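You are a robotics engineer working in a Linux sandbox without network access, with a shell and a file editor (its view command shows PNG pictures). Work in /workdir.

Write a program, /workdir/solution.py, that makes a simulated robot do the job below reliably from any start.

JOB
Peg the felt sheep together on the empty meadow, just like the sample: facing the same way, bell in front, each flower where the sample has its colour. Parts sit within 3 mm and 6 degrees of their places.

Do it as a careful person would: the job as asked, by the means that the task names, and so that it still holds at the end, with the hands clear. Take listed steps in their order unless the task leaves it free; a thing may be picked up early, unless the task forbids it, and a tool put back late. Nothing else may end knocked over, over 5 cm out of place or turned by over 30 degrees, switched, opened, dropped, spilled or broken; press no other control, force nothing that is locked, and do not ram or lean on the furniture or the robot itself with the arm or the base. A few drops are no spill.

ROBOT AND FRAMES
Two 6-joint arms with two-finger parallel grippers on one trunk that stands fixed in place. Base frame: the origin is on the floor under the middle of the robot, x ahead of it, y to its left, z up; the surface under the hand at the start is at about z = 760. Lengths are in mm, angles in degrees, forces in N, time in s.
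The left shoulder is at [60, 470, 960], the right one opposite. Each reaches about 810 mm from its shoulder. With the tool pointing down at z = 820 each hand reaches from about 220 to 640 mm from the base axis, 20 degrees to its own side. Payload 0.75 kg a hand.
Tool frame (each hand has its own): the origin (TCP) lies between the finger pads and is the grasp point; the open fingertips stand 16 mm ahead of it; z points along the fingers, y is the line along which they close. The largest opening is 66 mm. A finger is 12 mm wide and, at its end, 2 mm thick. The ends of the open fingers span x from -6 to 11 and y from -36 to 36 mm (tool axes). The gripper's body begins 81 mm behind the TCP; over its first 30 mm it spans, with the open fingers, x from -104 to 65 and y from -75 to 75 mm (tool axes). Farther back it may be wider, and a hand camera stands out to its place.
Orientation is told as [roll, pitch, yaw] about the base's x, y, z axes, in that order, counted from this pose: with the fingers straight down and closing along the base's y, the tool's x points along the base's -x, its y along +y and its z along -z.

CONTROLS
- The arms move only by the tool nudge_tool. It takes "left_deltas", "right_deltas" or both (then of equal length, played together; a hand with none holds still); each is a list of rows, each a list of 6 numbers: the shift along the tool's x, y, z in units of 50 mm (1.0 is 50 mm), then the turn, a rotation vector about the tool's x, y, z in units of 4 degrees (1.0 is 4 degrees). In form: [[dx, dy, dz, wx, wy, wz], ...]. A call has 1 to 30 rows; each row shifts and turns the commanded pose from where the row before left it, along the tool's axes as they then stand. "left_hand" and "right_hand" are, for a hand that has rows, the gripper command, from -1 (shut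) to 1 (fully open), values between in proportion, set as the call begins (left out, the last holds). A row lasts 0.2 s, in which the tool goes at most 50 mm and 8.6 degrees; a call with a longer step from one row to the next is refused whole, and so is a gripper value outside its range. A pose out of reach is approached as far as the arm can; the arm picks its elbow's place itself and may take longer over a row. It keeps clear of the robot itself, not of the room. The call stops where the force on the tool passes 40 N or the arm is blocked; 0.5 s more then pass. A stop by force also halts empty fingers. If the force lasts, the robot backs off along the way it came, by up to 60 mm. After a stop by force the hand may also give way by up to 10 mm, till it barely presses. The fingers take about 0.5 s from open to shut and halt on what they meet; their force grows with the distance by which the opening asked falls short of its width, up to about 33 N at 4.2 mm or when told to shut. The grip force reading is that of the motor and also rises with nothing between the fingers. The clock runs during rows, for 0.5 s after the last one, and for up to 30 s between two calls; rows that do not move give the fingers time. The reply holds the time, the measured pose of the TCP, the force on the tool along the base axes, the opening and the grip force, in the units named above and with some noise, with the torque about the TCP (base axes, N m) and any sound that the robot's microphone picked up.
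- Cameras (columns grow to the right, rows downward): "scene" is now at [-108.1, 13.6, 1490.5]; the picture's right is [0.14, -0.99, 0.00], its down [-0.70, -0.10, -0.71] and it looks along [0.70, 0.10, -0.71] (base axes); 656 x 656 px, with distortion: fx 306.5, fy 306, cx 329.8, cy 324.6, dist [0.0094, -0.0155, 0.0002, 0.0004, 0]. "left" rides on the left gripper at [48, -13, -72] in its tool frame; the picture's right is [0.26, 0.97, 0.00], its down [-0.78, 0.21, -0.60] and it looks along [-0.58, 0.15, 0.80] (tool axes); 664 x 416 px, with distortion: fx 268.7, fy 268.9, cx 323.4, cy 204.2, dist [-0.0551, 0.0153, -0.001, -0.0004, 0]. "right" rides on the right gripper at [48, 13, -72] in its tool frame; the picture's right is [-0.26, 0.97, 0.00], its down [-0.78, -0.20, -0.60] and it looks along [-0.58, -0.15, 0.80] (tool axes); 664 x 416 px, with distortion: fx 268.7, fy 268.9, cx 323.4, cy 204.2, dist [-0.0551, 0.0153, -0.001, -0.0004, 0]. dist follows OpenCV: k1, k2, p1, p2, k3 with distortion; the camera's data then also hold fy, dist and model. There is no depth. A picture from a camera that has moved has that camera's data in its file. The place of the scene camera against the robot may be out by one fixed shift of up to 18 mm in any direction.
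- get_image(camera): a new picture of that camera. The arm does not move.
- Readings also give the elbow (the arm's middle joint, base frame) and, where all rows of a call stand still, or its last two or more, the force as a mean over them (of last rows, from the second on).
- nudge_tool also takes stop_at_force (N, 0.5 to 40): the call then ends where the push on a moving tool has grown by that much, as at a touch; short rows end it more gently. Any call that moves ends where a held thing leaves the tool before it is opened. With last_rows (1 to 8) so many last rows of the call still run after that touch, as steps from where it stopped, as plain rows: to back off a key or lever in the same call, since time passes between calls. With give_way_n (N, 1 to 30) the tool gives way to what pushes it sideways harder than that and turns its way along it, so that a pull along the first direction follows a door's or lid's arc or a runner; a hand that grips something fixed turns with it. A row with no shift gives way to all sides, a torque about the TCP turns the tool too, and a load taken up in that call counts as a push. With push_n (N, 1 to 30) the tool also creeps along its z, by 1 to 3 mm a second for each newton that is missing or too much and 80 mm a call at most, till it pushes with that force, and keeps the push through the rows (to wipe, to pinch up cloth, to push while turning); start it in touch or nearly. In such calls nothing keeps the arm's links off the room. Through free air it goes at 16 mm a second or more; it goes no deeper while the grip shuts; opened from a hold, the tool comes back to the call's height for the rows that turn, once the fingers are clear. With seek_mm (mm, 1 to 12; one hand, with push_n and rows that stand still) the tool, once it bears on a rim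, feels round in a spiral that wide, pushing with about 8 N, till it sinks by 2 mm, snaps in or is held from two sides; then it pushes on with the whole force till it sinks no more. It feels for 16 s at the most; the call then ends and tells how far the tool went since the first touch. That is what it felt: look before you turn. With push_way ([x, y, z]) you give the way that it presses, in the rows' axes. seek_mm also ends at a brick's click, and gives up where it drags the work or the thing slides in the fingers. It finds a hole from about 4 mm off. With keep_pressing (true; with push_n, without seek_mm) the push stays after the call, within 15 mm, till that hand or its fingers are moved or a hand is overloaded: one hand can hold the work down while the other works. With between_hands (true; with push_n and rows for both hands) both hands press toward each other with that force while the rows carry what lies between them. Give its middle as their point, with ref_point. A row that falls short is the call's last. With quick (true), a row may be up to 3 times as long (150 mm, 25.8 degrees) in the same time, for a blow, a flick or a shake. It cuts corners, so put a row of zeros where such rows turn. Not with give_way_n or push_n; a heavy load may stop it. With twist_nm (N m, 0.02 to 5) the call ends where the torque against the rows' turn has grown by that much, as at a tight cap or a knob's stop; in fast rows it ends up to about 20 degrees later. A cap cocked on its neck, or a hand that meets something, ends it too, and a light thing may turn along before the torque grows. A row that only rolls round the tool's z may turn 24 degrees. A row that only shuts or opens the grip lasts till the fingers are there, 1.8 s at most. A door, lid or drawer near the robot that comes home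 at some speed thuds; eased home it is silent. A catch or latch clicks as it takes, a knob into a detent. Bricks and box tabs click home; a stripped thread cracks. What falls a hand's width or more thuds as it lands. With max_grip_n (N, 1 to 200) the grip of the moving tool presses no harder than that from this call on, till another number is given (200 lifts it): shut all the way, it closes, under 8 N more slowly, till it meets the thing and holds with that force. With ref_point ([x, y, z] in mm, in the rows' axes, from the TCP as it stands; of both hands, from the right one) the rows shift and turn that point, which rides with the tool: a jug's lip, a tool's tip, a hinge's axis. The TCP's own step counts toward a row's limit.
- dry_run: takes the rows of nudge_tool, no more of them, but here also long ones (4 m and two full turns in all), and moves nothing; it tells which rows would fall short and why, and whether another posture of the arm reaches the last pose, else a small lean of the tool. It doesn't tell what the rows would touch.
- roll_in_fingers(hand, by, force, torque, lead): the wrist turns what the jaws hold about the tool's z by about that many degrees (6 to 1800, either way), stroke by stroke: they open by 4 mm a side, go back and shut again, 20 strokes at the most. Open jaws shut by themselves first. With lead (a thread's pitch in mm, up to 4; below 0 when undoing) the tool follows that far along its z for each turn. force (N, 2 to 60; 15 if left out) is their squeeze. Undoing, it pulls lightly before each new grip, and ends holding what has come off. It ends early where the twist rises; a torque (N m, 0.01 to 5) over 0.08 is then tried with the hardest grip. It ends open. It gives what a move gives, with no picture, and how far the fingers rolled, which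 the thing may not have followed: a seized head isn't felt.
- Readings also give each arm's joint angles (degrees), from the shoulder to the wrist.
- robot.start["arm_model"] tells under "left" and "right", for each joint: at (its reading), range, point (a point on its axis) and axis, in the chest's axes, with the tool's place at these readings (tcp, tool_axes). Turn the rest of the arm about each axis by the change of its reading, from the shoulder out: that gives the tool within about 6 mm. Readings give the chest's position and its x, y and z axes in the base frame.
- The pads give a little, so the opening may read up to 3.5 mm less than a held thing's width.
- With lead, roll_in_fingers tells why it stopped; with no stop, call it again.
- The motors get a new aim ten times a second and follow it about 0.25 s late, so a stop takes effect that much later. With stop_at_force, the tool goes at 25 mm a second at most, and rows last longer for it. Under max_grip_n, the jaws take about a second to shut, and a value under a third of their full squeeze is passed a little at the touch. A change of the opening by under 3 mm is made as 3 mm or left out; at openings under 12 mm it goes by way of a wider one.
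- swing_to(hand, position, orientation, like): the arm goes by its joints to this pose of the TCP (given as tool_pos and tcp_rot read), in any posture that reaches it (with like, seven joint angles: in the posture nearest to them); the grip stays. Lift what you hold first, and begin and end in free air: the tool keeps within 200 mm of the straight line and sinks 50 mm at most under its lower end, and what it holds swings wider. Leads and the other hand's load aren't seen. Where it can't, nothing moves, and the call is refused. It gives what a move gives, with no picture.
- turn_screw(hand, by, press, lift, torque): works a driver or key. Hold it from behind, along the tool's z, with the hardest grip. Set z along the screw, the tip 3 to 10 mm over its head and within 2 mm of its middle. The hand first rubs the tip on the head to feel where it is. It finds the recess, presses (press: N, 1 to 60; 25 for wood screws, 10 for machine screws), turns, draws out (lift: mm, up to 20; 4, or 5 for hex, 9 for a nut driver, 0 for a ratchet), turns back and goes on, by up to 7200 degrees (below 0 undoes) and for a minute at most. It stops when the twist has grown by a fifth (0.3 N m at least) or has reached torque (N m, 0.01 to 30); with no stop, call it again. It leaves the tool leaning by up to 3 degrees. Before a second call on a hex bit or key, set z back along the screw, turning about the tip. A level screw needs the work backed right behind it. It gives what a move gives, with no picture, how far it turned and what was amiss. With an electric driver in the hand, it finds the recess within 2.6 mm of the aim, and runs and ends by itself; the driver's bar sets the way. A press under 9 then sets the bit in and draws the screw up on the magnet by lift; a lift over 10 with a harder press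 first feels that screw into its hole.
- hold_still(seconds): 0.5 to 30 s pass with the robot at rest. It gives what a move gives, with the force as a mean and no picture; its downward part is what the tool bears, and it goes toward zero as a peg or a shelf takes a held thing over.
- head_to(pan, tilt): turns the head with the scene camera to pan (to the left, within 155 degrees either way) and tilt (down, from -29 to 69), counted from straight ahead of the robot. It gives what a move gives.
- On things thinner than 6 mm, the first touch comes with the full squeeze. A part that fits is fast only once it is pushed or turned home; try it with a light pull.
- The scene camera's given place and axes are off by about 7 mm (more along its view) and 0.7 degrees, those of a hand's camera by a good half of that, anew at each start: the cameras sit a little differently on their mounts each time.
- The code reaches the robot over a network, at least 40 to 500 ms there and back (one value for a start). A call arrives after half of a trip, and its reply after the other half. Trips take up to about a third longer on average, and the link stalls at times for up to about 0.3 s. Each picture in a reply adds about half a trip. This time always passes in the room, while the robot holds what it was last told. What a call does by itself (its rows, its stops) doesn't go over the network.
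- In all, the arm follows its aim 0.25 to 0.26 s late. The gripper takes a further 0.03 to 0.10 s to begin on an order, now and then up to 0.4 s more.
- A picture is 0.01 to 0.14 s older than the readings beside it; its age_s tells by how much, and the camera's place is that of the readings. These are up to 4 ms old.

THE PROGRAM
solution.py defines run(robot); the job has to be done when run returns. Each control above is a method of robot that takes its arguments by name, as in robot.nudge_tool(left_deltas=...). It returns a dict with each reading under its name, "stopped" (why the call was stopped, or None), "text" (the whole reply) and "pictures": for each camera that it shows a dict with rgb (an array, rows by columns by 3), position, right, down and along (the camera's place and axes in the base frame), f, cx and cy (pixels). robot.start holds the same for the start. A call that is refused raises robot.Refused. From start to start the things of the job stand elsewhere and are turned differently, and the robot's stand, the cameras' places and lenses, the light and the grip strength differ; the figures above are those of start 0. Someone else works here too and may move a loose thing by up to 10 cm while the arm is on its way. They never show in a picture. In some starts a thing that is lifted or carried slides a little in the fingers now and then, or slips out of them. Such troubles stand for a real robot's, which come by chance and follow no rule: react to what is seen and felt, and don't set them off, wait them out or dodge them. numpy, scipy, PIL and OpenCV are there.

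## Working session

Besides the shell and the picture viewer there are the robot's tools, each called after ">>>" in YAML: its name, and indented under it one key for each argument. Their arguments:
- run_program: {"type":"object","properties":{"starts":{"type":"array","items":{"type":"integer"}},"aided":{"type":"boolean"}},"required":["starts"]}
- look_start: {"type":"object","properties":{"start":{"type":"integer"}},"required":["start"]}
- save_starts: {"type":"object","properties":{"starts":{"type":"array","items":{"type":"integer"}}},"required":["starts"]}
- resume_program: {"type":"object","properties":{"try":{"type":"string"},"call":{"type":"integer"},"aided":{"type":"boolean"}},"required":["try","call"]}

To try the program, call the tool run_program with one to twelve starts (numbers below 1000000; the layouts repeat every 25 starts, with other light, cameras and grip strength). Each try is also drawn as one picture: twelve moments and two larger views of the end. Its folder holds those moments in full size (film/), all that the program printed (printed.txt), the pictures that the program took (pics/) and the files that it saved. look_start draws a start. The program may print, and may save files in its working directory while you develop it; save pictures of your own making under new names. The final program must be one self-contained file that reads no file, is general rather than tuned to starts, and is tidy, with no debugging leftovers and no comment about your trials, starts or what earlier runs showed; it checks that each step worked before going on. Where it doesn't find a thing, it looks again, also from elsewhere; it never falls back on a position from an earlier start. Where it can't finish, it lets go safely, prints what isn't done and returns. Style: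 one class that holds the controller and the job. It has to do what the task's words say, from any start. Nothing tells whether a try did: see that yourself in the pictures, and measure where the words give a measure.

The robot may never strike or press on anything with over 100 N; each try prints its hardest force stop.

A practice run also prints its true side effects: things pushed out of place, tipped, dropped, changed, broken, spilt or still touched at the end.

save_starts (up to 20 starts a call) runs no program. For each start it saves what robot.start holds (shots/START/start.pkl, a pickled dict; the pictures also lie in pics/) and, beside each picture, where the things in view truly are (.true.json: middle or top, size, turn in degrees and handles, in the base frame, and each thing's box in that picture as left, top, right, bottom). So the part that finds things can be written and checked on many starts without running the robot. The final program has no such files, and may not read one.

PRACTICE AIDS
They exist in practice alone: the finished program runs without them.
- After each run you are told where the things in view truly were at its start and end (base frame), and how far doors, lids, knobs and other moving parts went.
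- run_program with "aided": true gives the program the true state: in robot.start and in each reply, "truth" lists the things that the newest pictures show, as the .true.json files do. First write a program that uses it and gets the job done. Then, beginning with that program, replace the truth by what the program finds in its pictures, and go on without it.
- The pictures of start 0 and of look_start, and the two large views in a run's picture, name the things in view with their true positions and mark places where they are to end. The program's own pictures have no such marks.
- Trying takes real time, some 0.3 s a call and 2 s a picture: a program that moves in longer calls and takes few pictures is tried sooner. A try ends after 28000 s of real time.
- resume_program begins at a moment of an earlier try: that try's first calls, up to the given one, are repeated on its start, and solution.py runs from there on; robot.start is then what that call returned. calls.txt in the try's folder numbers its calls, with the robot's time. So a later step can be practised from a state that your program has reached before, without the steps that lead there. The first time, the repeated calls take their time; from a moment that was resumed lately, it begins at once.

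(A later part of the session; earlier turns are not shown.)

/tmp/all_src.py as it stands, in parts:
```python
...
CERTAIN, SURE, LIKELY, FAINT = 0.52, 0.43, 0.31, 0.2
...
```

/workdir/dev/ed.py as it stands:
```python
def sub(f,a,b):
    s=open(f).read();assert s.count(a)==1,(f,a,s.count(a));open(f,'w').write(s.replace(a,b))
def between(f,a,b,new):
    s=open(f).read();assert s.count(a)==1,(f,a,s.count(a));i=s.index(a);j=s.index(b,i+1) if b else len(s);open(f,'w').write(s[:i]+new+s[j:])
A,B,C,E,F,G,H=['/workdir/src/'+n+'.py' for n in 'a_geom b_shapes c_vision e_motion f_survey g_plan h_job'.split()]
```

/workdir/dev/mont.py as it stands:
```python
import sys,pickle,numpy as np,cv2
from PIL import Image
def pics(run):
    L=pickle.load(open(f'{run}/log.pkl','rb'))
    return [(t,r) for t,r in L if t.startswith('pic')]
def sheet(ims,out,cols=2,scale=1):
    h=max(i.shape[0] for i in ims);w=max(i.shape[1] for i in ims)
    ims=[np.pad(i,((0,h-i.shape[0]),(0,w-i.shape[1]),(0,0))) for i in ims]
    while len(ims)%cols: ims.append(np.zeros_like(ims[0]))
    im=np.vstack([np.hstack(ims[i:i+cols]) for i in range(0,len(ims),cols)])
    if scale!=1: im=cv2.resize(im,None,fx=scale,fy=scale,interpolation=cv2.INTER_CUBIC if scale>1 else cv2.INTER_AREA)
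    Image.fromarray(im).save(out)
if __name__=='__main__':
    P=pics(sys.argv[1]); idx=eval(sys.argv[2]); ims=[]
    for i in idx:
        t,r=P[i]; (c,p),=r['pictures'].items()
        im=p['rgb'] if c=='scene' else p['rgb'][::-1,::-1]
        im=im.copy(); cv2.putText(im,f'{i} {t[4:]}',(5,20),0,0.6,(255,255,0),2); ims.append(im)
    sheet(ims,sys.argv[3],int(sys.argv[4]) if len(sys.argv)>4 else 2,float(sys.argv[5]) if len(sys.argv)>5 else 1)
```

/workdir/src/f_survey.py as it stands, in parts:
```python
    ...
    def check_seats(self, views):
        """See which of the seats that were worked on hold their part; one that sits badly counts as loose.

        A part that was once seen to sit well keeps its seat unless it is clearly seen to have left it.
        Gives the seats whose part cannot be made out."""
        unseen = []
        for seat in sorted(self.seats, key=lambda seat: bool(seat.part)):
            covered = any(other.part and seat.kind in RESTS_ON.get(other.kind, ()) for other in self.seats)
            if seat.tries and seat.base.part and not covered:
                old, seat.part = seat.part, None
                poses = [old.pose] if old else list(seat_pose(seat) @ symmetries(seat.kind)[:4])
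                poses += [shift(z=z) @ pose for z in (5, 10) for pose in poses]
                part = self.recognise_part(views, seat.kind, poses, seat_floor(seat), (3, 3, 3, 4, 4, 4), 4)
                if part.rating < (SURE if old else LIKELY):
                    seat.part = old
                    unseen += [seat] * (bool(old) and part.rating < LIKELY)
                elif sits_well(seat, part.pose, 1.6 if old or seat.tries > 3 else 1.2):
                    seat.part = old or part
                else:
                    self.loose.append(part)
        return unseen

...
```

```bash
cd /workdir && python3 - <<'E'
exec(open('dev/ed.py').read())
sub(F,"unseen += [seat] * (bool(old) and part.rating < LIKELY)","unseen += [seat] * bool(old and part.rating < LIKELY)")
E
cat dev/tr2.py dev/v1.py; sed -n 180,215p runs/026_start2/notes.txt | cut -c1-220; python3 dev/tr2.py 026_start2 tuft 400 440 | head -40
```

```text
exec(open('dev/lib.py').read())
L=load(sys.argv[1]);last={};a=int(sys.argv[3]) if len(sys.argv)>3 else 0;b=int(sys.argv[4]) if len(sys.argv)>4 else 9999;seen=set()
for k,(t,r) in enumerate(L):
    for x in r.get('truth') or []:
        if any(w in x['name'] for w in sys.argv[2].split(',')):
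            key=(x['name'],tuple(x['centre']),x['yaw'],x['tilt'])
            if key not in seen and a<=k+1<=b: print(k+1,x['name'].split()[-1],x['centre'],'yaw',x['yaw'],'tilt',x['tilt'],x.get('foot_top_z'))
            seen.add(key)
exec(open('dev/lib.py').read())
S=snaps(sys.argv[1],lambda t,i:eval(sys.argv[2]))
a=int(sys.argv[3]) if len(sys.argv)>3 else 0;b=int(sys.argv[4]) if len(sys.argv)>4 else 999
print(len(S),[(s.tag,s.views[0].index) for s in S[a:b]])
snapsheet(S[a:b],'v_a.png',cols=6,mm=int(sys.argv[5]) if len(sys.argv)>5 else 80,px=250,raw=len(sys.argv)>6)
  hold [ 0.7 -0.2  0.   0.7 -1.2  0. ] 18.8
  onward 0.5 False
[t900 c396]   meas w 0.80 m 0.76 n 91 seat [ 0.   1.   2.8 -0.8  0.6  0.7] hand [ 0.6  0.2 -2.9 -0.8  1.2  0.1] rel [  1.8  -1.   11.   -0.5   1.5 104.8]
[t911 c401]   meas w 0.77 m 0.78 n 124 seat [ 0.4  0.1 -0.7  0.9 -0.6 -0.2] hand [ 0.7  0.2 -0.6 -0.3  0.3 -0. ] rel [  1.1  -0.9   6.8  -1.2  -0.6 105.4] apart 53
   edge [-0.2  0.3 -0.8] dz 0.0 F [-0.3, -0.7, -0.2]
   PRESS tuft [1. 5.] [1.6 1.3 0.9] F [-1.8, -2.2, 2.4] sag [ 0.1 -1.6 -0.5 -0.3 -0.3  0.5]
[t917 c405]   meas w 0.72 m 0.78 n 98 seat [ 0.2  0.5 -1.2  1.  -1.  -0.5] hand [ 0.1  0.   0.3  0.6 -2.7 -0.7] rel [ -2.8   0.8   1.8   1.3  -1.7 106.5]
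   SINK [ 1.   5.  11.5] [2.6 1.3 1.8] False
[t930 c411]   meas w 0.75 m 0.78 n 132 seat [-0.8 -0.5  0.9 -0.4  1.7 -0.3] hand [-0.   0.1  0.1  0.5 -0.3 -0.1] rel [ -1.7  -0.8   6.2   2.6   0.1 105.2] apart 63
   edge [ 0.6 -0.5  0.2] dz 0.0 F [-2.6, -0.7, -0.1]
   PRESS tuft [2.2 5. ] [-0.6 -0.2 -5.9] F [-1.2, 0.0, -1.3] sag [ 0.1 -1.6 -0.4 -0.3 -0.3  0.5]
[t937 c415]   meas w 0.78 m 0.72 n 61 seat [-1.5 -1.1 -0.1  0.3  1.  -0.1] hand [-0.  -0.1 -0.4  0.4  2.8 -0.3] rel [ -0.   -0.1  -5.4  -0.1  -3.1 105.3]
   PRESS tuft [ 1.2 11.5] [  0.9   0.  -10.4] F [-0.5, -1.1, 1.1] sag [ 0.1 -1.6 -0.4 -0.3 -0.3  0.5]
[t941 c418]   meas w 0.79 m 0.33 n 72 seat [1.6 0.3 0.2 0.2 0.7 0.1] hand [ 0.7 -1.  -0.9  4.8 27.7 -4.6] rel [ 11.    0.7  -7.6 -26.1 -22.9 103.2]
   SINK [ 2.2  5.  11.5] [-8.2 -7.6 -7.3] False
TROUBLE the right arm cannot reach @ <module> advance put_down insert straight
the right arm cannot reach; looking again
[t945 c419] LETGO {'left': (66.0, False), 'right': (18.7, True)}
  hold [ -0.5   0.6   0.6  -7.2 -33.5   3.9] 18.7
  detours 221 best 4.6 in 15s
[t990 c429]   meas w 0.98 m 0.80 n 128 seat [ 0.5  0.7  2.4  0.2 -0.  -0.4] hand [-1.1 -0.   1.9  0.1  3.7 -0.2] rel [ -1.3   0.    8.5  -3.5  -2.4 120.4]
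[t1008 c435]   meas w 0.97 m 0.82 n 150 seat [-0.1 -0.  -0.1 -0.3 -0.1 -0.1] hand [-0.1  0.3  0.1  0.8  0.6 -0.7] rel [ -1.5   1.5   6.9   0.5  -1.  120.5] apart 74
   edge [ 0.1 -0.7  0.3] dz 0.0 F [0.6, 1.4, 0.5]
   PRESS tuft [1. 5.] [2.2 1.5 1.3] F [0.5, -1.2, 3.7] sag [-0.  -1.5 -0.6 -0.4 -0.1  0.6]
[t1014 c439]   meas w 0.98 m 0.79 n 103 seat [-0.1  0.1 -0.   0.1  0.1  0.1] hand [ 0.2 -0.2 -0.3 -0.7  0.4  0.2] rel [ -2.2   0.5   1.4  -0.6   0.1 120.3]
   SINK [ 1.  5. 10.] [2.  1.1 1.4] False
[t1032 c446]   meas w 0.97 m 0.80 n 148 seat [-0.1 -0.2  0.2 -0.   0.  -0.1] hand [-0.1  0.  -0.  -0.6  1.7 -0.1] rel [  0.6   0.2   5.3  -2.1  -0.5 120.5] apart 64
   edge [ 1.2 -0.7  1.6] dz 0.0 F [0.9, -0.7, -0.4]
   PRESS tuft [2.2 5. ] [-0.8 -0.5 -6.2] F [0.3, 0.6, -1.2] sag [ 0.  -1.4 -0.7 -0.2 -0.   0.4]
[t1038 c450]   meas w 0.95 m 0.74 n 97 seat [ 0.2  0.7 -0.3 -0.1 -0.1 -0.1] hand [-0.4 -0.1  0.4  0.1 -0.9 -0.1] rel [  0.6   0.2  -6.1  -1.4   0.1 121. ]
   PRESS tuft [ 1.2 10. ] [ 0.9  0.7 -8.4] F [2.1, 2.1, -0.2] sag [ 0.  -1.4 -0.7 -0.2 -0.   0.4]
[t1042 c453]   meas w 0.95 m 0.72 n 91 seat [ 1.1  1.3 -0.  -0.  -0.  -0.3] hand [-0.3 -0.1  0.2  0.2  0.4 -0.4] rel [  0.3   0.4  -8.4  -0.9  -0.4 121.9]
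   SINK [ 2.2  5.  10. ] [ 0.1 -0.5 -8.4] True
[t1051 c459]   meas w 0.98 m 0.93 n 95 seat [-0.3 -0.3  0.3  0.3  0.3 -0.1] rel [  0.7   0.2  -0.   -0.4  -0.4 120.1]
  DONE tuft [0.6 0.4] m 0.93
[t1117 c480]  INSPECT ear 0.51 False [361. -85. 763.]
402 tuft [561.0, -83.0, 869.0] yaw 165.0 tilt 3 [854.0, 884.0]
403 tuft [563.0, -82.0, 869.0] yaw 165.0 tilt 2 [854.0, 884.0]
406 tuft [562.0, -81.0, 873.0] yaw 165.0 tilt 3 [858.0, 888.0]
407 tuft [561.0, -82.0, 873.0] yaw 164.0 tilt 3 [858.0, 888.0]
408 tuft [560.0, -83.0, 873.0] yaw 164.0 tilt 3 [858.0, 888.0]
409 tuft [561.0, -83.0, 874.0] yaw 164.0 tilt 3 [859.0, 889.0]
412 tuft [560.0, -85.0, 870.0] yaw 164.0 tilt 4 [855.0, 885.0]
413 tuft [559.0, -84.0, 862.0] yaw 164.0 tilt 4 [847.0, 877.0]
415 tuft [560.0, -84.0, 862.0] yaw 164.0 tilt 4 [847.0, 878.0]
416 tuft [560.0, -85.0, 857.0] yaw 164.0 tilt 4 [841.0, 872.0]
419 tuft [562.0, -84.0, 870.0] yaw 164.0 tilt 4 [855.0, 885.0]
420 tuft [563.0, -83.0, 891.0] yaw 164.0 tilt 4 [875.0, 906.0]
421 tuft [563.0, -83.0, 890.0] yaw 164.0 tilt 4 [875.0, 906.0]
422 tuft [563.0, -83.0, 892.0] yaw 164.0 tilt 4 [876.0, 907.0]
424 tuft [404.0, 53.0, 807.0] yaw 180.0 tilt 7 [791.0, 823.0]
425 tuft [409.0, 54.0, 795.0] yaw 179.0 tilt 6 [779.0, 811.0]
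426 tuft [409.0, 53.0, 795.0] yaw 179.0 tilt 6 [779.0, 811.0]
430 tuft [409.0, 52.0, 794.0] yaw 179.0 tilt 2 [779.0, 809.0]
436 tuft [407.0, 51.0, 789.0] yaw 179.0 tilt 3 [774.0, 805.0]
437 tuft [409.0, 53.0, 789.0] yaw 179.0 tilt 3 [773.0, 804.0]
440 tuft [409.0, 53.0, 794.0] yaw 179.0 tilt 3 [779.0, 809.0]
```

```bash
cd /workdir && sed -n 290,444p src/b_shapes.py
```

```text
def grasps_at(point, azimuths, width, cost, pads, leans=range(0, 180, 5), frame=np.eye(4)):
    """Grasps with a point between the pads, for a tool that leans toward these azimuths of a frame.

    The pads give places of the point on them, the best first: how far from their tips and how far below their middle."""
    return [(shift(*point) @ frame @ pointing(azimuth, lean) @ shift(-rise, 0, bite - FINGERTIP) @ turn("z", spin),
             point, width, cost + 0.3 * pads.index((bite, rise)))
            for azimuth, lean, (bite, rise), spin in itertools.product(azimuths, leans, pads, (0, 180))]


def ear_grasps():
    """An ear is taken by its width, length or thickness, in its own axes or in those of the table on which it lies."""
    pads, leans = ((6, 0), (4.5, 1), (3.5, 2.5), (3, 0)), range(0, 70, 5)
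    rows = (grasps_at((0, 11, 14.4), (90, 270), 15.6, 0, pads)
            + grasps_at((0, 11, 14.4), (77, 103, 257, 283), 16.3, 1.0, pads[:3])
            + grasps_at((0, 11.8, 14.3), (0, 180), 29, 1.5, pads[1:]))
    for side in (90, -90):
        rows += grasps_at((0, 15, 14.1), (270,), 9.9, 1.0, ((5, 0),), range(-20, 60, 5), turn("y", side))
    for pitch, roll in KINDS["ear"].usual:
        level = turn("y", -pitch) @ turn("x", -roll)
        rows += grasps_at((0, 11, 14.4), (90, 270), 15.6, 1.2, pads[:2], leans, level)
        rows += grasps_at((0, 11.5, 14.4), np.array([90, 270]) - np.sign(pitch) * 12, 16.6, 2.0, pads[:2], leans, level)
        rows += grasps_at((0, 12, 7.8), np.add.outer([0, 180], np.sign(pitch) * np.array([-18, -10, -2, 6, 12])).ravel(),
                          31.3, 2.0, ((2.5, 3.5),), leans, level)
    return rows


def askew(point, width, bite, tilts, azimuths=(0,)):
    """Grasps from all round for a fallen part, whose line of closing is tilted out of the part's own level."""
    return sum((grasps_at(point, (0, 180), width, 2.5, ((bite, 0),), range(0, 180, 10), turn("z", azimuth) @ turn("x", tilt))
                for azimuth in azimuths for tilt in tilts), [])


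def grasp_set(rows):
    """Poses of the tool on a part, with the points between the pads, the widths and the costs."""
    return Record(**dict(zip(("pose", "point", "width", "cost"), map(np.array, zip(*rows)))))


ALL_ROUND, RIM_PADS = range(0, 360, 15), ((3, 0), (3, 3))
GRASPS = dict.fromkeys(COLOURS, grasp_set(
    grasps_at((0, 0, 37.4), range(0, 360, 60), 22, 0, ((9, 0), (5, 0)))
    + grasps_at((0, 0, 37.4), range(30, 360, 60), 23.4, 0.5, ((9, 0), (5, 0)))
    + askew((0, 0, 37.4), 21.2, 6, (20, -20), (0, 60, 120))
    + [row for frame in turn("z", np.arange(0, 360, 60)) for row in grasps_at(
        carry(frame, (7.5, 0, 37.4)), (0,), 8.4, 4.0, ((2.5, 0),), range(-50, 60, 10), frame @ turn("y", 90) @ turn("z", 90))]))
GRASPS.update(
    leg=grasp_set(grasps_at((0, 0, 47), ALL_ROUND, 11, 0, ((11, 0), (6, 0), (3.5, 0))) + askew((0, 0, 28), 56, 3.5, (90,))),
    body=grasp_set(sum((grasps_at((x, 0, 24), (0, 180), 55, abs(x) / 30, ((14, 0),)) for x in (0, -10, 10)), [])
                   + askew((10, 0, 21), 44, 10, (90,))),
    collar=grasp_set(grasps_at((0, 0, 4.4), [a for a in ALL_ROUND if abs(a % 180 - 90) > 35], 30, 0, RIM_PADS)
                     + grasps_at((0, 0, 4.4), (60, 120, 240, 300), 30, 1.0, RIM_PADS)
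                     + grasps_at((-3.8, 0, 4.4), (90, 270), 37.6, 1.5, RIM_PADS)),
    head=grasp_set(grasps_at((4, 0, 17), (0, 180), 36, 0, ((11, 0), (6, 0)))
                   + grasps_at((4, 0, 17), (12, -12, 168, 192), 36.5, 0.6, ((11, 0), (6, 0)))
                   + grasps_at((0.5, 0, 13), (90, 270), 55, 1.0, ((8, 0),))
                   + askew((4, 0, 17), 36, 8, (30, 60, 90, 120, 150))),
    ear=grasp_set(ear_grasps()),
    tuft=grasp_set(grasps_at((0, 0, 19.7), ALL_ROUND, 19.4, 0, ((6.5, 0), (4, 0)))
                   + askew((0, 0, 19.7), 19.2, 4, (30, -30), range(0, 180, 30)) + askew((0, 0, 14.5), 29, 4, (90,))))


# ---------------------------------------------------------------- room for the gripper

CELL, MARGINS = 0.5, (0.5, 1.5, 3.0, 5.5, 10.0, 15.0)
HOP = 2.5


def relief(things):
    """Maps of how high these things stand, each grown by one of the margins."""
    solids = [(carry(thing.pose, piece.points)[:, :2], piece.planes @ inv(thing.pose))
              for thing in things for piece in thing.shape if piece.solid]
    corners = np.concatenate([points for points, _ in solids])
    origin = corners.min(0) - 20
    heights = np.zeros(((corners.max(0) + 20 - origin) / CELL).astype(int), np.float32)
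    for points, planes in solids:
        window = tuple(slice(int(span.min()), int(span.max()) + 1) for span in (points - origin).T / CELL)
        slope = np.where(np.abs(planes[:, 2]) < 1e-6, 1e-6, planes[:, 2])
        levels = -((origin + CELL * (np.stack(np.mgrid[window], -1) + 0.5)) @ planes[:, :2].T + planes[:, 3]) / slope
        top, bottom = levels[..., slope > 0].min(-1), levels[..., slope < 0].max(-1)
        heights[window] = np.maximum(heights[window], top * (top > bottom))
    maps = [heights]
    for step in np.diff(MARGINS, prepend=0):
        disc = cv2.getStructuringElement(cv2.MORPH_ELLIPSE, (round(2 * step / CELL) + 1,) * 2)
        maps.append(cv2.dilate(maps[-1], disc) + np.float32(step))
    return Record(origin=origin, maps=np.stack(maps[1:], -1))


def headroom(land, points):
    """For each margin, how far a set of points could sink before it comes that near to the things of a relief."""
    size, points = land.maps.shape, np.moveaxis(points, -2, 0).astype(np.float32)
    rows, columns = (np.clip(((points[..., k] - land.origin[k]) / CELL).astype(int), 0, size[k] - 1) for k in (0, 1))
    return (points[..., 2:] - land.maps.reshape(-1, size[2]).take(rows * size[1] + columns, 0)).min(0)


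def thinned(shape, gap):
    points = cloud(place(shape, np.eye(4)))
    return points[np.unique(np.round(points / gap), axis=0, return_index=True)[1]]


FINGER_POINTS = np.r_[np.linspace((-5, 0, FINGERTIP), (5, 0, FINGERTIP), 5),
                      np.linspace((-5, 1.7, FINGERTIP), (5, 1.7, FINGERTIP), 5),
                      [point for point in thinned(gripper(0)[:1], 3) if point[2] > 5],
                      [point for point in thinned(gripper(0)[:1], 6) if point[2] <= 5], thinned(gripper(0)[1:2], 14)]
BODY_POINTS = thinned(GRIPPER_BODY, 18)
OUTER_POINTS = np.concatenate([piece.points for piece in gripper(FULL_OPEN)])
BASE_EDGE, BASE_MARGIN = (150.0, 800.0), 42.0


def base_gap(poses):
    """How much farther the gripper is from the robot's base than the robot demands."""
    near = poses[..., 0, 3] < 380
    gap = np.full(near.shape, 99.0)
    gap[near] = norm(np.maximum(carry(poses[near], OUTER_POINTS)[..., ::2] - BASE_EDGE, 0)).min(-1) - BASE_MARGIN
    return gap


def finger_points(poses, openings):
    points = FINGER_POINTS + np.multiply.outer(openings, [[0, 0.5, 0]])
    return carry(poses, np.concatenate([points, points * [1, -1, 1]], -2))


def withdrawn(poses, distance):
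    """The tool raised by a distance, in the plane of its pads."""
    up = np.array(UP) - poses[..., :3, 1] * poses[..., 2:3, 1]
    moved = poses.copy()
    moved[..., :3, 3] += distance * up / norm(up)[..., None]
    return moved


def room_cost(land, poses, widths, play, spare=0.0):
    """What it costs that things are near the gripper as it holds these widths and opens by the play.

    It may stay higher by up to the spare; how much higher it has to stay is given too."""
    opened = np.minimum(widths + play, FULL_OPEN)
    points = np.concatenate([finger_points(poses, widths - 2), finger_points(poses, opened),
                             finger_points(withdrawn(poses, 14), opened)], -2)
    fingers, body = headroom(land, points)[..., :4], headroom(land, carry(poses, BODY_POINTS))[..., 3:]
    short = -np.minimum(np.minimum(fingers[..., 0], body[..., 0]), np.minimum(points[..., 2].min(-1) - TABLE - 0.4, 0))
    near = -np.concatenate([fingers[..., 1:], body[..., 1:]], -1) - short[..., None]
    cost = np.clip(near / np.diff(MARGINS), 0, 1) @ [0.8, 0.5, 0.2, 1.0, 0.4] + 2.5 * short / max(spare, 1)
    return np.where(short <= spare, cost, np.inf), short


def hop_cost(seat):
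    """What it costs to put a part down on its way; the more, the more often that has been done for this seat."""
    return HOP + max(seat.tries - 2, 0)


def best_way(part, costs, detours=None):
    """The hand and the grasp that cost least."""
    hand, k = np.unravel_index(np.argmin(costs), costs.shape)
    grasps = GRASPS[part.kind]
    return Record(part=part, hand=HANDS[hand], pose=grasps.pose[k], point=grasps.point[k], width=grasps.width[k],
                  cost=costs[hand, k], detours=detours)
```

```bash
cd /workdir && python3 dev/v1.py 026_start2 "t=='meas tuft'" 2 6 70 && sed -n 215,387p src/c_vision.py
```

```text
16 [('meas tuft', 155), ('meas tuft', 158), ('meas tuft', 160), ('meas tuft', 162)]

def motion_rows(view, line, frame):
    """How far the outline points move outward in the picture per mm and degree of this frame."""
    local = carry(inv(view.pose), line.points)
    pull = np.c_[line.normals, -np.sum(line.normals * local[:, :2], 1) / local[:, 2]]
    pull = pull * (view.lens[0, 0] / local[:, 2:]) @ view.pose[:3, :3].T @ frame[:3, :3]
    return np.c_[pull, np.radians(np.cross(carry(inv(frame), line.points), pull))]


def fit(views, things, others=(), searches=(8, 4, 2.5, 2), rig=None):
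    """Move the things, each within its doubt, till their outlines lie on the pictures' edges.

    A rig moves the views too: it has a doubt for each of its numbers, and gives the views' poses from them.
    Each thing is left with its count of outline points and its match: the share of them that was found."""
    doubts = np.concatenate([thing.doubt for thing in things] + ([rig.doubt] if rig else []))
    begin = [thing.pose for thing in things]
    pivots = [thing.pose @ thing.pivot for thing in things]
    state, own = np.zeros(len(doubts)), 6 * len(things)
    if rig:
        nudged = [rig.poses(0.01 * step) for step in np.eye(len(rig.doubt))]
        levers = [np.array([untwist(inv(pose) @ moved[v]) for moved in nudged]).T / 0.01
                  for v, pose in enumerate(rig.poses(state[own:]))]
    for search in searches:
        rows, notes = [np.zeros((0, len(state)))], [np.zeros((0, 4))]
        for v, view in enumerate(views):
            scene = list(things) + list(others) + list(view.fingers)
            for t, thing in enumerate(things):
                line = outline(view, thing, scene)
                if len(line.points):
                    block = np.zeros((len(line.points), len(state)))
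                    block[:, 6 * t:6 * t + 6] = motion_rows(view, line, pivots[t] @ twist(state[6 * t:6 * t + 6]))
                    if rig:
                        block[:, own:] = -motion_rows(view, line, view.pose) @ levers[v]
                    nearness = ramp(norm(line.points - view.pose[:3, 3]), 160, 70)
                    trust = np.array([piece.trust for piece in thing.shape])[line.owner] ** (1 + nearness)
                    rows.append(block)
                    notes.append(np.stack([*find_edges(view, line, search), trust, np.full(len(block), t)], 1))
        rows = np.concatenate(rows)
        offsets, clear, trust, owners = np.concatenate(notes).T
        step = np.zeros(len(state))
        for slack in np.geomspace(search, max(search / 4, 0.7), 5):
            weight = clear * trust / (1 + ((offsets - rows @ step) / slack) ** 2 * np.minimum(trust, 1)) ** 2
            normal = rows.T @ (rows * weight[:, None]) + np.diag(doubts ** -2.0)
            step = np.linalg.solve(normal, rows.T @ (weight * offsets) - state / doubts ** 2)
        state += step
        for t, thing in enumerate(things):
            thing.pose = pivots[t] @ twist(state[6 * t:6 * t + 6]) @ inv(pivots[t]) @ begin[t]
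        if rig:
            rig.state = state[own:]
            for view, pose in zip(views, rig.poses(rig.state)):
                view.pose = pose
    found = np.minimum(2 * clear, 1) * (np.abs(offsets - rows @ step) * np.sqrt(np.minimum(trust, 1)) < 1.3)
    for t, thing in enumerate(things):
        thing.count = int(np.sum(owners == t))
        thing.match = float(found[owners == t].sum() / max(thing.count, 1))


def loose_rig(views, centre, doubt):
    """A rig in which each view but the first may shift, and turn about a centre."""
    begin = [view.pose for view in views]
    return Record(doubt=np.tile(doubt, len(views) - 1), poses=lambda state: begin[:1] + [
        shift(*centre) @ twist(six) @ shift(*-centre) @ pose for six, pose in zip(state.reshape(-1, 6), begin[1:])])


def slide(view, thing, scene, reach):
    """The shift in the picture, up to reach pixels, that best puts a thing's outline on its edges, and its score."""
    line = outline(view, thing, scene)
    if len(line.points) < 8:
        return np.zeros(2), 0.0
    steps = np.arange(-reach, reach + 0.1, 1.0 if reach < 12 else 1.5)
    shifts = np.stack(np.meshgrid(steps, steps), -1).reshape(-1, 2)
    weight = np.sqrt([thing.shape[index].trust for index in line.owner])
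    across = line.normals * np.clip(line.width / 3, 0.8, 1.8)[:, None]
    score = np.zeros(len(shifts))
    for stuff in set(line.stuff):
        mine = line.stuff == stuff
        inner, outer = (likeness(view, stuff, (line.pixels + way * across)[mine] + shifts[:, None]) for way in (-1, 1))
        score += (inner - outer) @ weight[mine] / (weight.sum() + 10)
    best = np.argmax(score * (1 - 0.25 * (norm(shifts) / reach) ** 2))
    return shifts[best], score[best]


def search(view, thing, poses, reach, scene=()):
    """Try a thing at these poses, each slid level by up to reach mm; the slid poses with their scores."""
    tried = []
    for pose in poses:
        trial = place(thing.shape, pose, floor=thing.floor)
        middle = (pose @ thing.pivot)[:3, 3]
        pixels = reach * view.lens[0, 0] / norm(middle - view.pose[:3, 3])
        step, score = slide(view, trial, [trial, *scene, *view.fingers], np.clip(pixels, 2, 40))
        moved = on_level(view, project(view, [middle]) + step, middle[2])[0] - middle
        tried.append(Record(pose=shift(*moved) @ pose, score=score))
    return tried


def green_patches(view):
    """Rough poses of the green patches that may be a meadow, the most like an empty one first."""
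    mask = cv2.morphologyEx((stuff_map(view, "grass") > 100).astype(np.uint8), cv2.MORPH_CLOSE, np.ones((3, 3)))
    count, labels = cv2.connectedComponents(mask)
    patches = []
    for label in range(1, count):
        pixels = np.argwhere(labels == label)[:, ::-1]
        if len(pixels) > 40:
            spots = on_level(view, pixels, TABLE + MEADOW_TOP)[:, :2]
            squares, axes = np.linalg.eigh(np.cov(spots.T))
            fill = min(len(pixels) / (cv2.contourArea(cv2.convexHull(pixels)) + 1), 1)
            middle = spots.mean(0)
            if 120 < middle[0] < 900 and abs(middle[1]) < 600:
                patches.append(Record(pose=shift(*middle, TABLE) @ turn("z", heading(axes[:, 1])),
                                      misfit=norm(2 * np.sqrt(np.abs(squares)) - [52, 70]) + 60 * (1 - fill)))
    return sorted(patches, key=lambda patch: patch.misfit)


def unblocked(view):
    """A map of the pixels that the robot does not cover."""
    if "unblocked" not in view.maps:
        grid = np.stack(np.meshgrid(np.arange(4, view.size[0], 8), np.arange(4, view.size[1], 8)), -1)
        ways, eye = rays(view, grid), view.pose[:3, 3]
        free = ~hidden(eye, eye + 900 * ways, view.fingers).reshape(grid.shape[:2])
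        view.maps["unblocked"] = cv2.resize(cv2.erode(free.astype(np.uint8), np.ones((3, 3))), tuple(view.size))
    return view.maps["unblocked"]


def sight(view, points):
    """How well a view shows these points: the more, the nearer they are; zero where it does not."""
    pixels = project(view, points)
    free = sample(unblocked(view), pixels.reshape(-1, pixels.shape[-2], 2)).reshape(pixels.shape[:-1])
    return free * in_picture(view, pixels, 3) * np.minimum(300 / norm(points - view.pose[:3, 3]), 2) ** 2


def vote(views, stuff, points):
    """How well the views agree that this stuff is at each of these points."""
    votes, weights = 0.0, 0.15
    for view in views:
        weight = sight(view, points)
        votes = votes + weight * np.sqrt(likeness(view, stuff, project(view, points)))
        weights = weights + weight
    return (votes / weights) ** 2


def spots_of(views, stuff, height, radius, credit=lambda spots: 1, step=2.5):
    """Places on a level where the views agree on a blob of this stuff, the clearest first."""
    grid = np.stack(np.broadcast_arrays(np.arange(140, 880, step)[:, None], np.arange(-450, 450, step), height), -1)
    votes = vote(views, stuff, grid)
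    blobs = ndimage.gaussian_filter(votes, 0.65 * radius / step) - ndimage.gaussian_filter(votes, 1.8 * radius / step)
    peaks = (blobs == ndimage.maximum_filter(blobs, int(2 * radius / step) | 1)) & (blobs > 0.03)
    return grid[peaks][np.argsort(-blobs[peaks] * credit(grid[peaks]) ** 4)]


def best_views(views, point, scene, count=5):
    """The views that show the place round a point best."""
    points = point + np.r_[np.zeros((1, 3)), ring(18, count=4)]
    worth = [np.mean(sight(view, points) * (1 - 0.9 * hidden(view.pose[:3, 3], points, scene))) for view in views]
    return [views[k] for k in np.argsort(worth)[::-1][:count] if worth[k] > 0.12]


def rate(views, thing, scene):
    """How well a fitted thing explains the pictures, from 0 to 1."""
    contrast = [slide(view, thing, [thing, *scene, *view.fingers], 1)[1] for view in views]
    return float(np.sqrt(thing.match * max(np.mean(contrast), 0)))


def recognise(views, shape, poses, scene, floor=-np.inf, doubt=USUAL_DOUBT, reach=8):
    """The shape fitted from the likeliest of these poses, with its rating."""
    tries = []
    if views:
        tried = [search(view, place(shape, None, floor=floor), poses, reach, scene) for view in views[:3]]
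        for trials in sorted(zip(*tried), key=lambda trials: -sum(trial.score for trial in trials))[:3]:
            thing = place(shape, max(trials, key=lambda trial: trial.score).pose, doubt, floor)
            fit(views, [thing], scene, (7, 4, 2.5, 2))
            thing.rating = rate(views, thing, scene)
            tries.append(thing)
    return max(tries, key=lambda thing: thing.rating, default=Record(rating=0.0))
```

View /workdir/v_a.png

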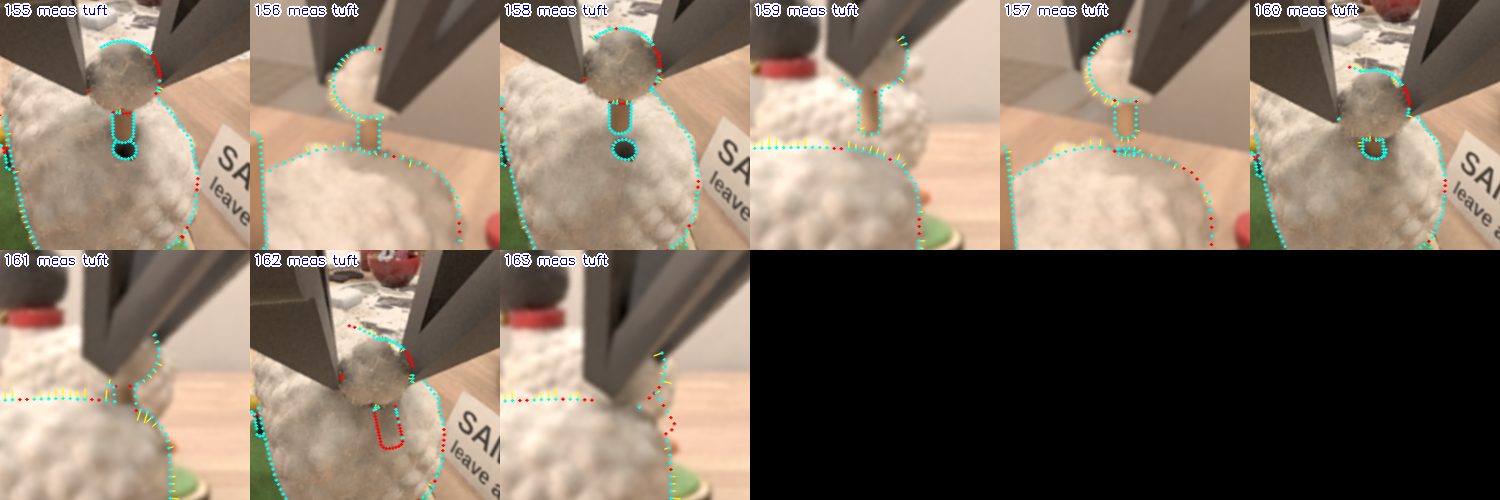

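```bash
cd /workdir && cat dev/rep.py dev/lib.py dev/mk.sh; cat dev/log.py 2>/dev/null | head -60; ls dev
```

```text
exec(open('/workdir/dev/lib.py').read())
class Replay:
    Refused=RuntimeError
    def __init__(s,run,call):
        s.L=load(run);s.k=call;P=iter(shots(run));s.P={k:next(P) for k,(t,r) in enumerate(s.L) if t.startswith('pic')}
    def nudge_tool(s,**k):
        t,r=s.L[s.k]
        if t!='nudge_tool': raise EOFError(f'desync at {s.k}')
        s.k+=1;return r
    def get_image(s,camera):
        while s.k not in s.P: s.k+=1
        t,h,p,r=s.P[s.k];s.k+=1
        if h!=camera: raise EOFError(f'desync pic at {s.k}')
        return {'pictures':{h:p}}
def state(run,call):
    b=loads(dict(pickle.load(open(f'/workdir/runs/{run}/states.pkl','rb')))[call]);b.robot=Replay(run,call);return b
def views_of(b,run,a,z):
    """views of the pictures taken between two calls"""
    L=load(run);P=iter(shots(run));out=[];keep=b.robot
    for k,(t,r) in enumerate(L):
        if t.startswith('pic'):
            tag,h,p,last=next(P)
            if a<=k<z and h!='scene':
                b.note(last);b.robot=Record(get_image=lambda camera:{'pictures':{h:p}});out.append(b.look(h))
    b.robot=keep;return out
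def calls(run): return [c for c,_ in pickle.load(open(f'/workdir/runs/{run}/states.pkl','rb'))]
_state=state
def state(run,call):
    b=_state(run,call);b.__dict__.setdefault('misses',[]);return b
import sys,pickle,glob,json,time
import numpy as np,cv2
from PIL import Image
np.set_printoptions(precision=2,suppress=True,linewidth=180)
_src=''.join(open(_f).read() for _f in sorted(glob.glob('/workdir/src/*.py')))
open('/tmp/all_src.py','w').write(_src); exec(compile(_src,'/tmp/all_src.py','exec'))
sys.path.insert(0,'/workdir/dev')
from mont import sheet
def load(run): return pickle.load(open(f'/workdir/runs/{run}/log.pkl','rb'))
class Lazy(dict):
    def __init__(s,p,f): super().__init__(p);s.f=f
    def __missing__(s,k): return np.array(Image.open(s.f))[...,:3]
def shots(run):
    """(tag, camera, picture, last reading)"""
    out=[];last=None;L=load(run)
    F=sorted(glob.glob(f'/workdir/runs/{run}/pics/*.png'),key=lambda f:int(f.split('/')[-1].split('_')[0]));F=F[3:] if F[2].split('/')[-1][:3]==F[0].split('/')[-1][:3] else F
    for t,r in L:
        if t.startswith('pic'):
            (h,p),=r['pictures'].items(); out.append((t[4:],h,Lazy(p,F[len(out)]),last))
        elif 'left_tool_pos' in r: last=r
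    return out
def draw(view,things,others=(),zoom=4,size=None,centre=None,label='',search=2.5,flip=True):
    lines=[outline(view,t,list(things)+list(others)+list(getattr(view,'fingers',()))) for t in things]
    allp=np.concatenate([l.pixels for l in lines]+[np.zeros((0,2))])
    if not len(allp): allp=np.array([view.size/2])
    c=(allp.min(0)+allp.max(0))/2 if centre is None else np.array(centre)
    if size is None: size=np.ptp(allp,axis=0)+30
    size=np.broadcast_to(size,2)
    o=c-size/2
    M=np.array([[zoom,0,-o[0]*zoom],[0,zoom,-o[1]*zoom]])
    im=cv2.warpAffine(np.clip(view.rgb,0,255),M,tuple(int(x) for x in size*zoom),flags=cv2.INTER_CUBIC)
    im=(255*(np.clip(im,0,255)/255)**0.75).astype(np.uint8)
    for l in lines:
        if not len(l.pixels): continue
        off,w=find_edges(view,l,search)
        for p,n,d,k in zip(l.pixels,l.normals,off,w):
            a=((p-o)*zoom*8).astype(int);b=((p+n*d-o)*zoom*8).astype(int)
            if k>0.2: cv2.line(im,tuple(a),tuple(b),(255,255,0),1,cv2.LINE_AA,3)
            cv2.circle(im,tuple(a),8,(0,255,255) if k>0.2 else (255,0,0),-1,cv2.LINE_AA,3)
    if flip: im=im[::-1,::-1].copy()
    cv2.putText(im,label,(3,14),0,0.45,(255,255,255),3);cv2.putText(im,label,(3,14),0,0.45,(0,0,160),1)
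    return im
def flat_pts(view,px):
    return cv2.undistortPointsIter(np.asarray(px,float).reshape(-1,1,2),view.lens,view.dist,None,None,(3,20,1e-6)).reshape(-1,2)
def hull_dist(local,pts):
    p=local[:,:2]/local[:,2:]
    r=p[cv2.convexHull((p*1000).astype(np.float32),returnPoints=False)[:,0]]
    s=np.roll(r,-1,0)-r; n=s[:,::-1]*[1,-1]/norm(s)[:,None]
    return (pts@n.T-np.sum(r*n,1)).max(1)
class Light:
    """stand-in for piece() that skips the hull planes"""
    def __enter__(s):
        g=globals(); s.old=g['piece']; g['piece']=lambda points,*a,**k:Record(points=np.array(points,float),centre=0)
    def __exit__(s,*a): globals()['piece']=s.old
def shape_fit(build,par,sig,views,searches=(6,3,2),verbose=True):
    """build(dict)->list over views of (camera pose,[things],[others]); par: dict name->value(s); sig: dict name->sigma"""
    names=list(sig); sizes=[np.size(par[k]) for k in names]
    x0=np.concatenate([np.ravel(par[k]) for k in names]).astype(float); s0=np.concatenate([np.broadcast_to(np.ravel(sig[k]),n) for k,n in zip(names,sizes)]).astype(float)
    def unpack(x):
        d=dict(par);i=0
        for k,n in zip(names,sizes): d[k]=x[i:i+n].reshape(np.shape(par[k])) if np.ndim(par[k]) else x[i]; i+=n
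        return d
    x=x0.copy()
    for search in searches:
        obs=[]
        for vi,(v,(cam,things,others)) in enumerate(zip(views,build(unpack(x)))):
            v.pose=cam
            for ti,t in enumerate(things):
                l=outline(v,t,list(things)+list(others))
                if not len(l.points): continue
                off,w=find_edges(v,l,search); P=flat_pts(v,l.pixels+l.normals*off[:,None])
                for k in set(l.owner):
                    m=(l.owner==k)&(w>0.2)
                    if m.any(): obs.append((vi,ti,k,P[m],np.sqrt(w[m]*t.shape[k].trust)))
        def res(x,split=False):
            with Light(): B=build(unpack(x))
            ic=[inv(b[0]) for b in B]
            r=[hull_dist(carry(ic[vi]@B[vi][1][ti].pose,B[vi][1][ti].shape[k].points),P)*views[vi].lens[0,0]*w for vi,ti,k,P,w in obs]
            return r if split else np.concatenate(r)
        for it in range(4):
            r=res(x); J=np.stack([(res(x+np.eye(len(x))[i]*0.02)-r)/0.02 for i in range(len(x))],1)
            w=1/(1+(r/max(0.7,search/3/(it+1)))**2)
            N=J.T@(J*w[:,None])+np.diag(s0**-2)
            x=x-np.linalg.solve(N,J.T@(w*r)+(x-x0)/s0**2)
        r=res(x)
        if verbose: print('search',search,'n',len(r),'mad',np.median(np.abs(r)).round(3),'out',(np.abs(r)>1.3).mean().round(3))
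    d=unpack(x); B=build(d)
    for v,b in zip(views,B): v.pose=b[0]
    d['_sd']=unpack(np.sqrt(np.diag(np.linalg.inv(N)))); d['_res']=[(o[:3],q) for o,q in zip(obs,res(x,True))]
    return d,B
def show(d,keys):
    for k in keys: print(' ',k,np.round(d[k],2),'+-',np.round(d['_sd'][k],2))
NOMINAL={'left':twist([48.5,-13,-72.2,-31.2,-24,72.4]),'right':twist([48.5,12.8,-72.8,-25.7,-33.4,100.8])}
def start_of(n): return pickle.load(open(f'/workdir/shots/{n}/start.pkl','rb'))
def truth_of(n): return json.load(open(f'/workdir/shots/{n}/pics/000_scene.true.json'))['things']
exec(open('/workdir/dev/logger.py').read())
def builder5():
    b=SheepBuilder(Record(start=start_of(5))); cal5(b); return b
def views_of(run,b=None,tags=None):
    b=b or builder5(); out=[]
    for t,h,p,r in shots(run):
        if h=='scene' or (tags and t not in tags): continue
        b.note(r); b.robot.get_image=lambda camera:{'pictures':{h:p}}
        v=b.look(h); v.tag=t; out.append(v)
    return out
def tile(v,point,mm=70,px=270,label=''):
    c=project(v,np.array([point],float))[0]; s=mm*268/norm(np.array(point)-v.pose[:3,3]); z=px/s
    up=project(v,np.array([point])+[0,0,5.])[0]-c; ang=np.degrees(np.arctan2(up[0],-up[1]))
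    M=cv2.getRotationMatrix2D(tuple(c),ang,z); M[:,2]+=px/2-c
    im=cv2.warpAffine(np.clip(v.rgb,0,255),M,(px,px),flags=cv2.INTER_CUBIC)
    im=(255*(np.clip(im,0,255)/255)**0.7).astype(np.uint8); cv2.putText(im,label,(3,14),0,0.45,(255,255,255),3);cv2.putText(im,label,(3,14),0,0.45,(0,0,160),1)
    return im,M
def over(v,things,point=None,mm=70,px=270,label='',others=(),search=2.5):
    if point is None: point=carry(things[0].pose,np.mean([p.centre for p in things[0].shape[:2]],0))
    im,M=tile(v,point,mm,px,label)
    for t in things:
        l=outline(v,t,list(things)+list(others)+list(getattr(v,'fingers',())))
        if not len(l.pixels): continue
        off,w=find_edges(v,l,search)
        for p,n,d,k in zip(l.pixels,l.normals,off,w):
            a=((M@np.r_[p,1])*8).astype(int);b=((M@np.r_[p+n*d,1])*8).astype(int)
            if k>0.2: cv2.line(im,tuple(a),tuple(b),(255,255,0),1,cv2.LINE_AA,3)
            cv2.circle(im,tuple(a),8,(0,255,255) if k>0.2 else (255,0,0),-1,cv2.LINE_AA,3)
    return im
def snaps(run,want=lambda tag,index:True):
    S=shots(run);out=[]
    def th(d): t=place(d['shape'],d['pose'],floor=d['floor']);t.kind=d['kind'];return t
    for e in pickle.load(open(f'/workdir/runs/{run}/extra.pkl','rb')):
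        tag,vs,things,others,point=e;V=[]
        if not want(tag,vs[0]['index']): continue
        for d in vs:
            v=make_view(S[d['index']][2],d['pose']);v.fingers=[th(f) for f in d['fingers']];v.index=d['index'];V.append(v)
        out.append(Record(tag=tag,views=V,things=[th(t) for t in things],others=[th(t) for t in others],point=point))
    return out
def snapsheet(S,out='v_a.png',cols=6,mm=70,px=270,raw=False):
    sheet([tile(v,s.point,mm,px,f'{v.index} {s.tag}')[0] if raw else over(v,s.things,s.point,mm,px,f'{v.index} {s.tag}',s.others) for s in S for v in s.views],out,cols)
def replay(run):
    """builder, scene views, hand views of a logged run"""
    L=load(run);st=dict(start_of(5));first=[r for t,r in L if 'left_tool_pos' in r][0]
    b=SheepBuilder(Record(start=st));S=[];V=[]
    for k,(t,h,p,r) in enumerate(shots(run)):
        if h=='scene': S.append(make_view(p,given_camera(p)));continue
        b.note(r);b.robot.get_image=lambda camera:{'pictures':{h:p}};v=b.look(h);v.index=k;V.append(v)
    return b,S,V
#!/bin/bash
cd /workdir; cat src/*.py dev/logger.py $1 > solution.py; python3 -c "import ast;ast.parse(open('solution.py').read())"
b1.py
b2.py
b3.py
base0.py
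crop.py
dry.py
e1.py
e10.py
e11.py
e12.py
e2.py
e3.py
e4.py
e5.py
e6.py
e7.py
e8.py
e9.py
ed.py
f1.py
f2.pkl
f2.py
f3.py
f3_body.pkl
f3_collar.pkl
f3_ear.pkl
f3_flower.pkl
f3_head.pkl
f3_leg.pkl
f3_tuft.pkl
f4.py
f5.py
f6.py
fr.py
fr2.py
fr3.py
fr4.py
fr5.py
fr6.py
g1.py
g2.py
g3.py
j1.py
j2.py
j3.py
k1.py
k2.py
k3.py
k4.py
k5.py
k6.py
k7.py
kin.py
lib.py
lib_head.txt
logger.py
mk.sh
mont.py
mv.py
n1.py
p1.py
p2.py
p3.py
p4.py
pf.py
pl.py
plot.py
pnp.pkl
q1.py
q2.py
q3.py
r1.py
r2.py
r3.py
r4.py
r5.py
r6.py
r7.py
r8.py
rep.py
res.py
s1.py
sl.py
sl2.py
st1.py
st2.py
st3.py
st4.py
st5.py
st6.py
t1.py
t10.py
t11.py
t2.py
t3.py
t4.py
t5.py
t6.py
t7.py
t8.py
t9.py
tr.py
tr2.py
trace.py
v1.py
v2.py
vis0.py
x1.py
x2.py
```

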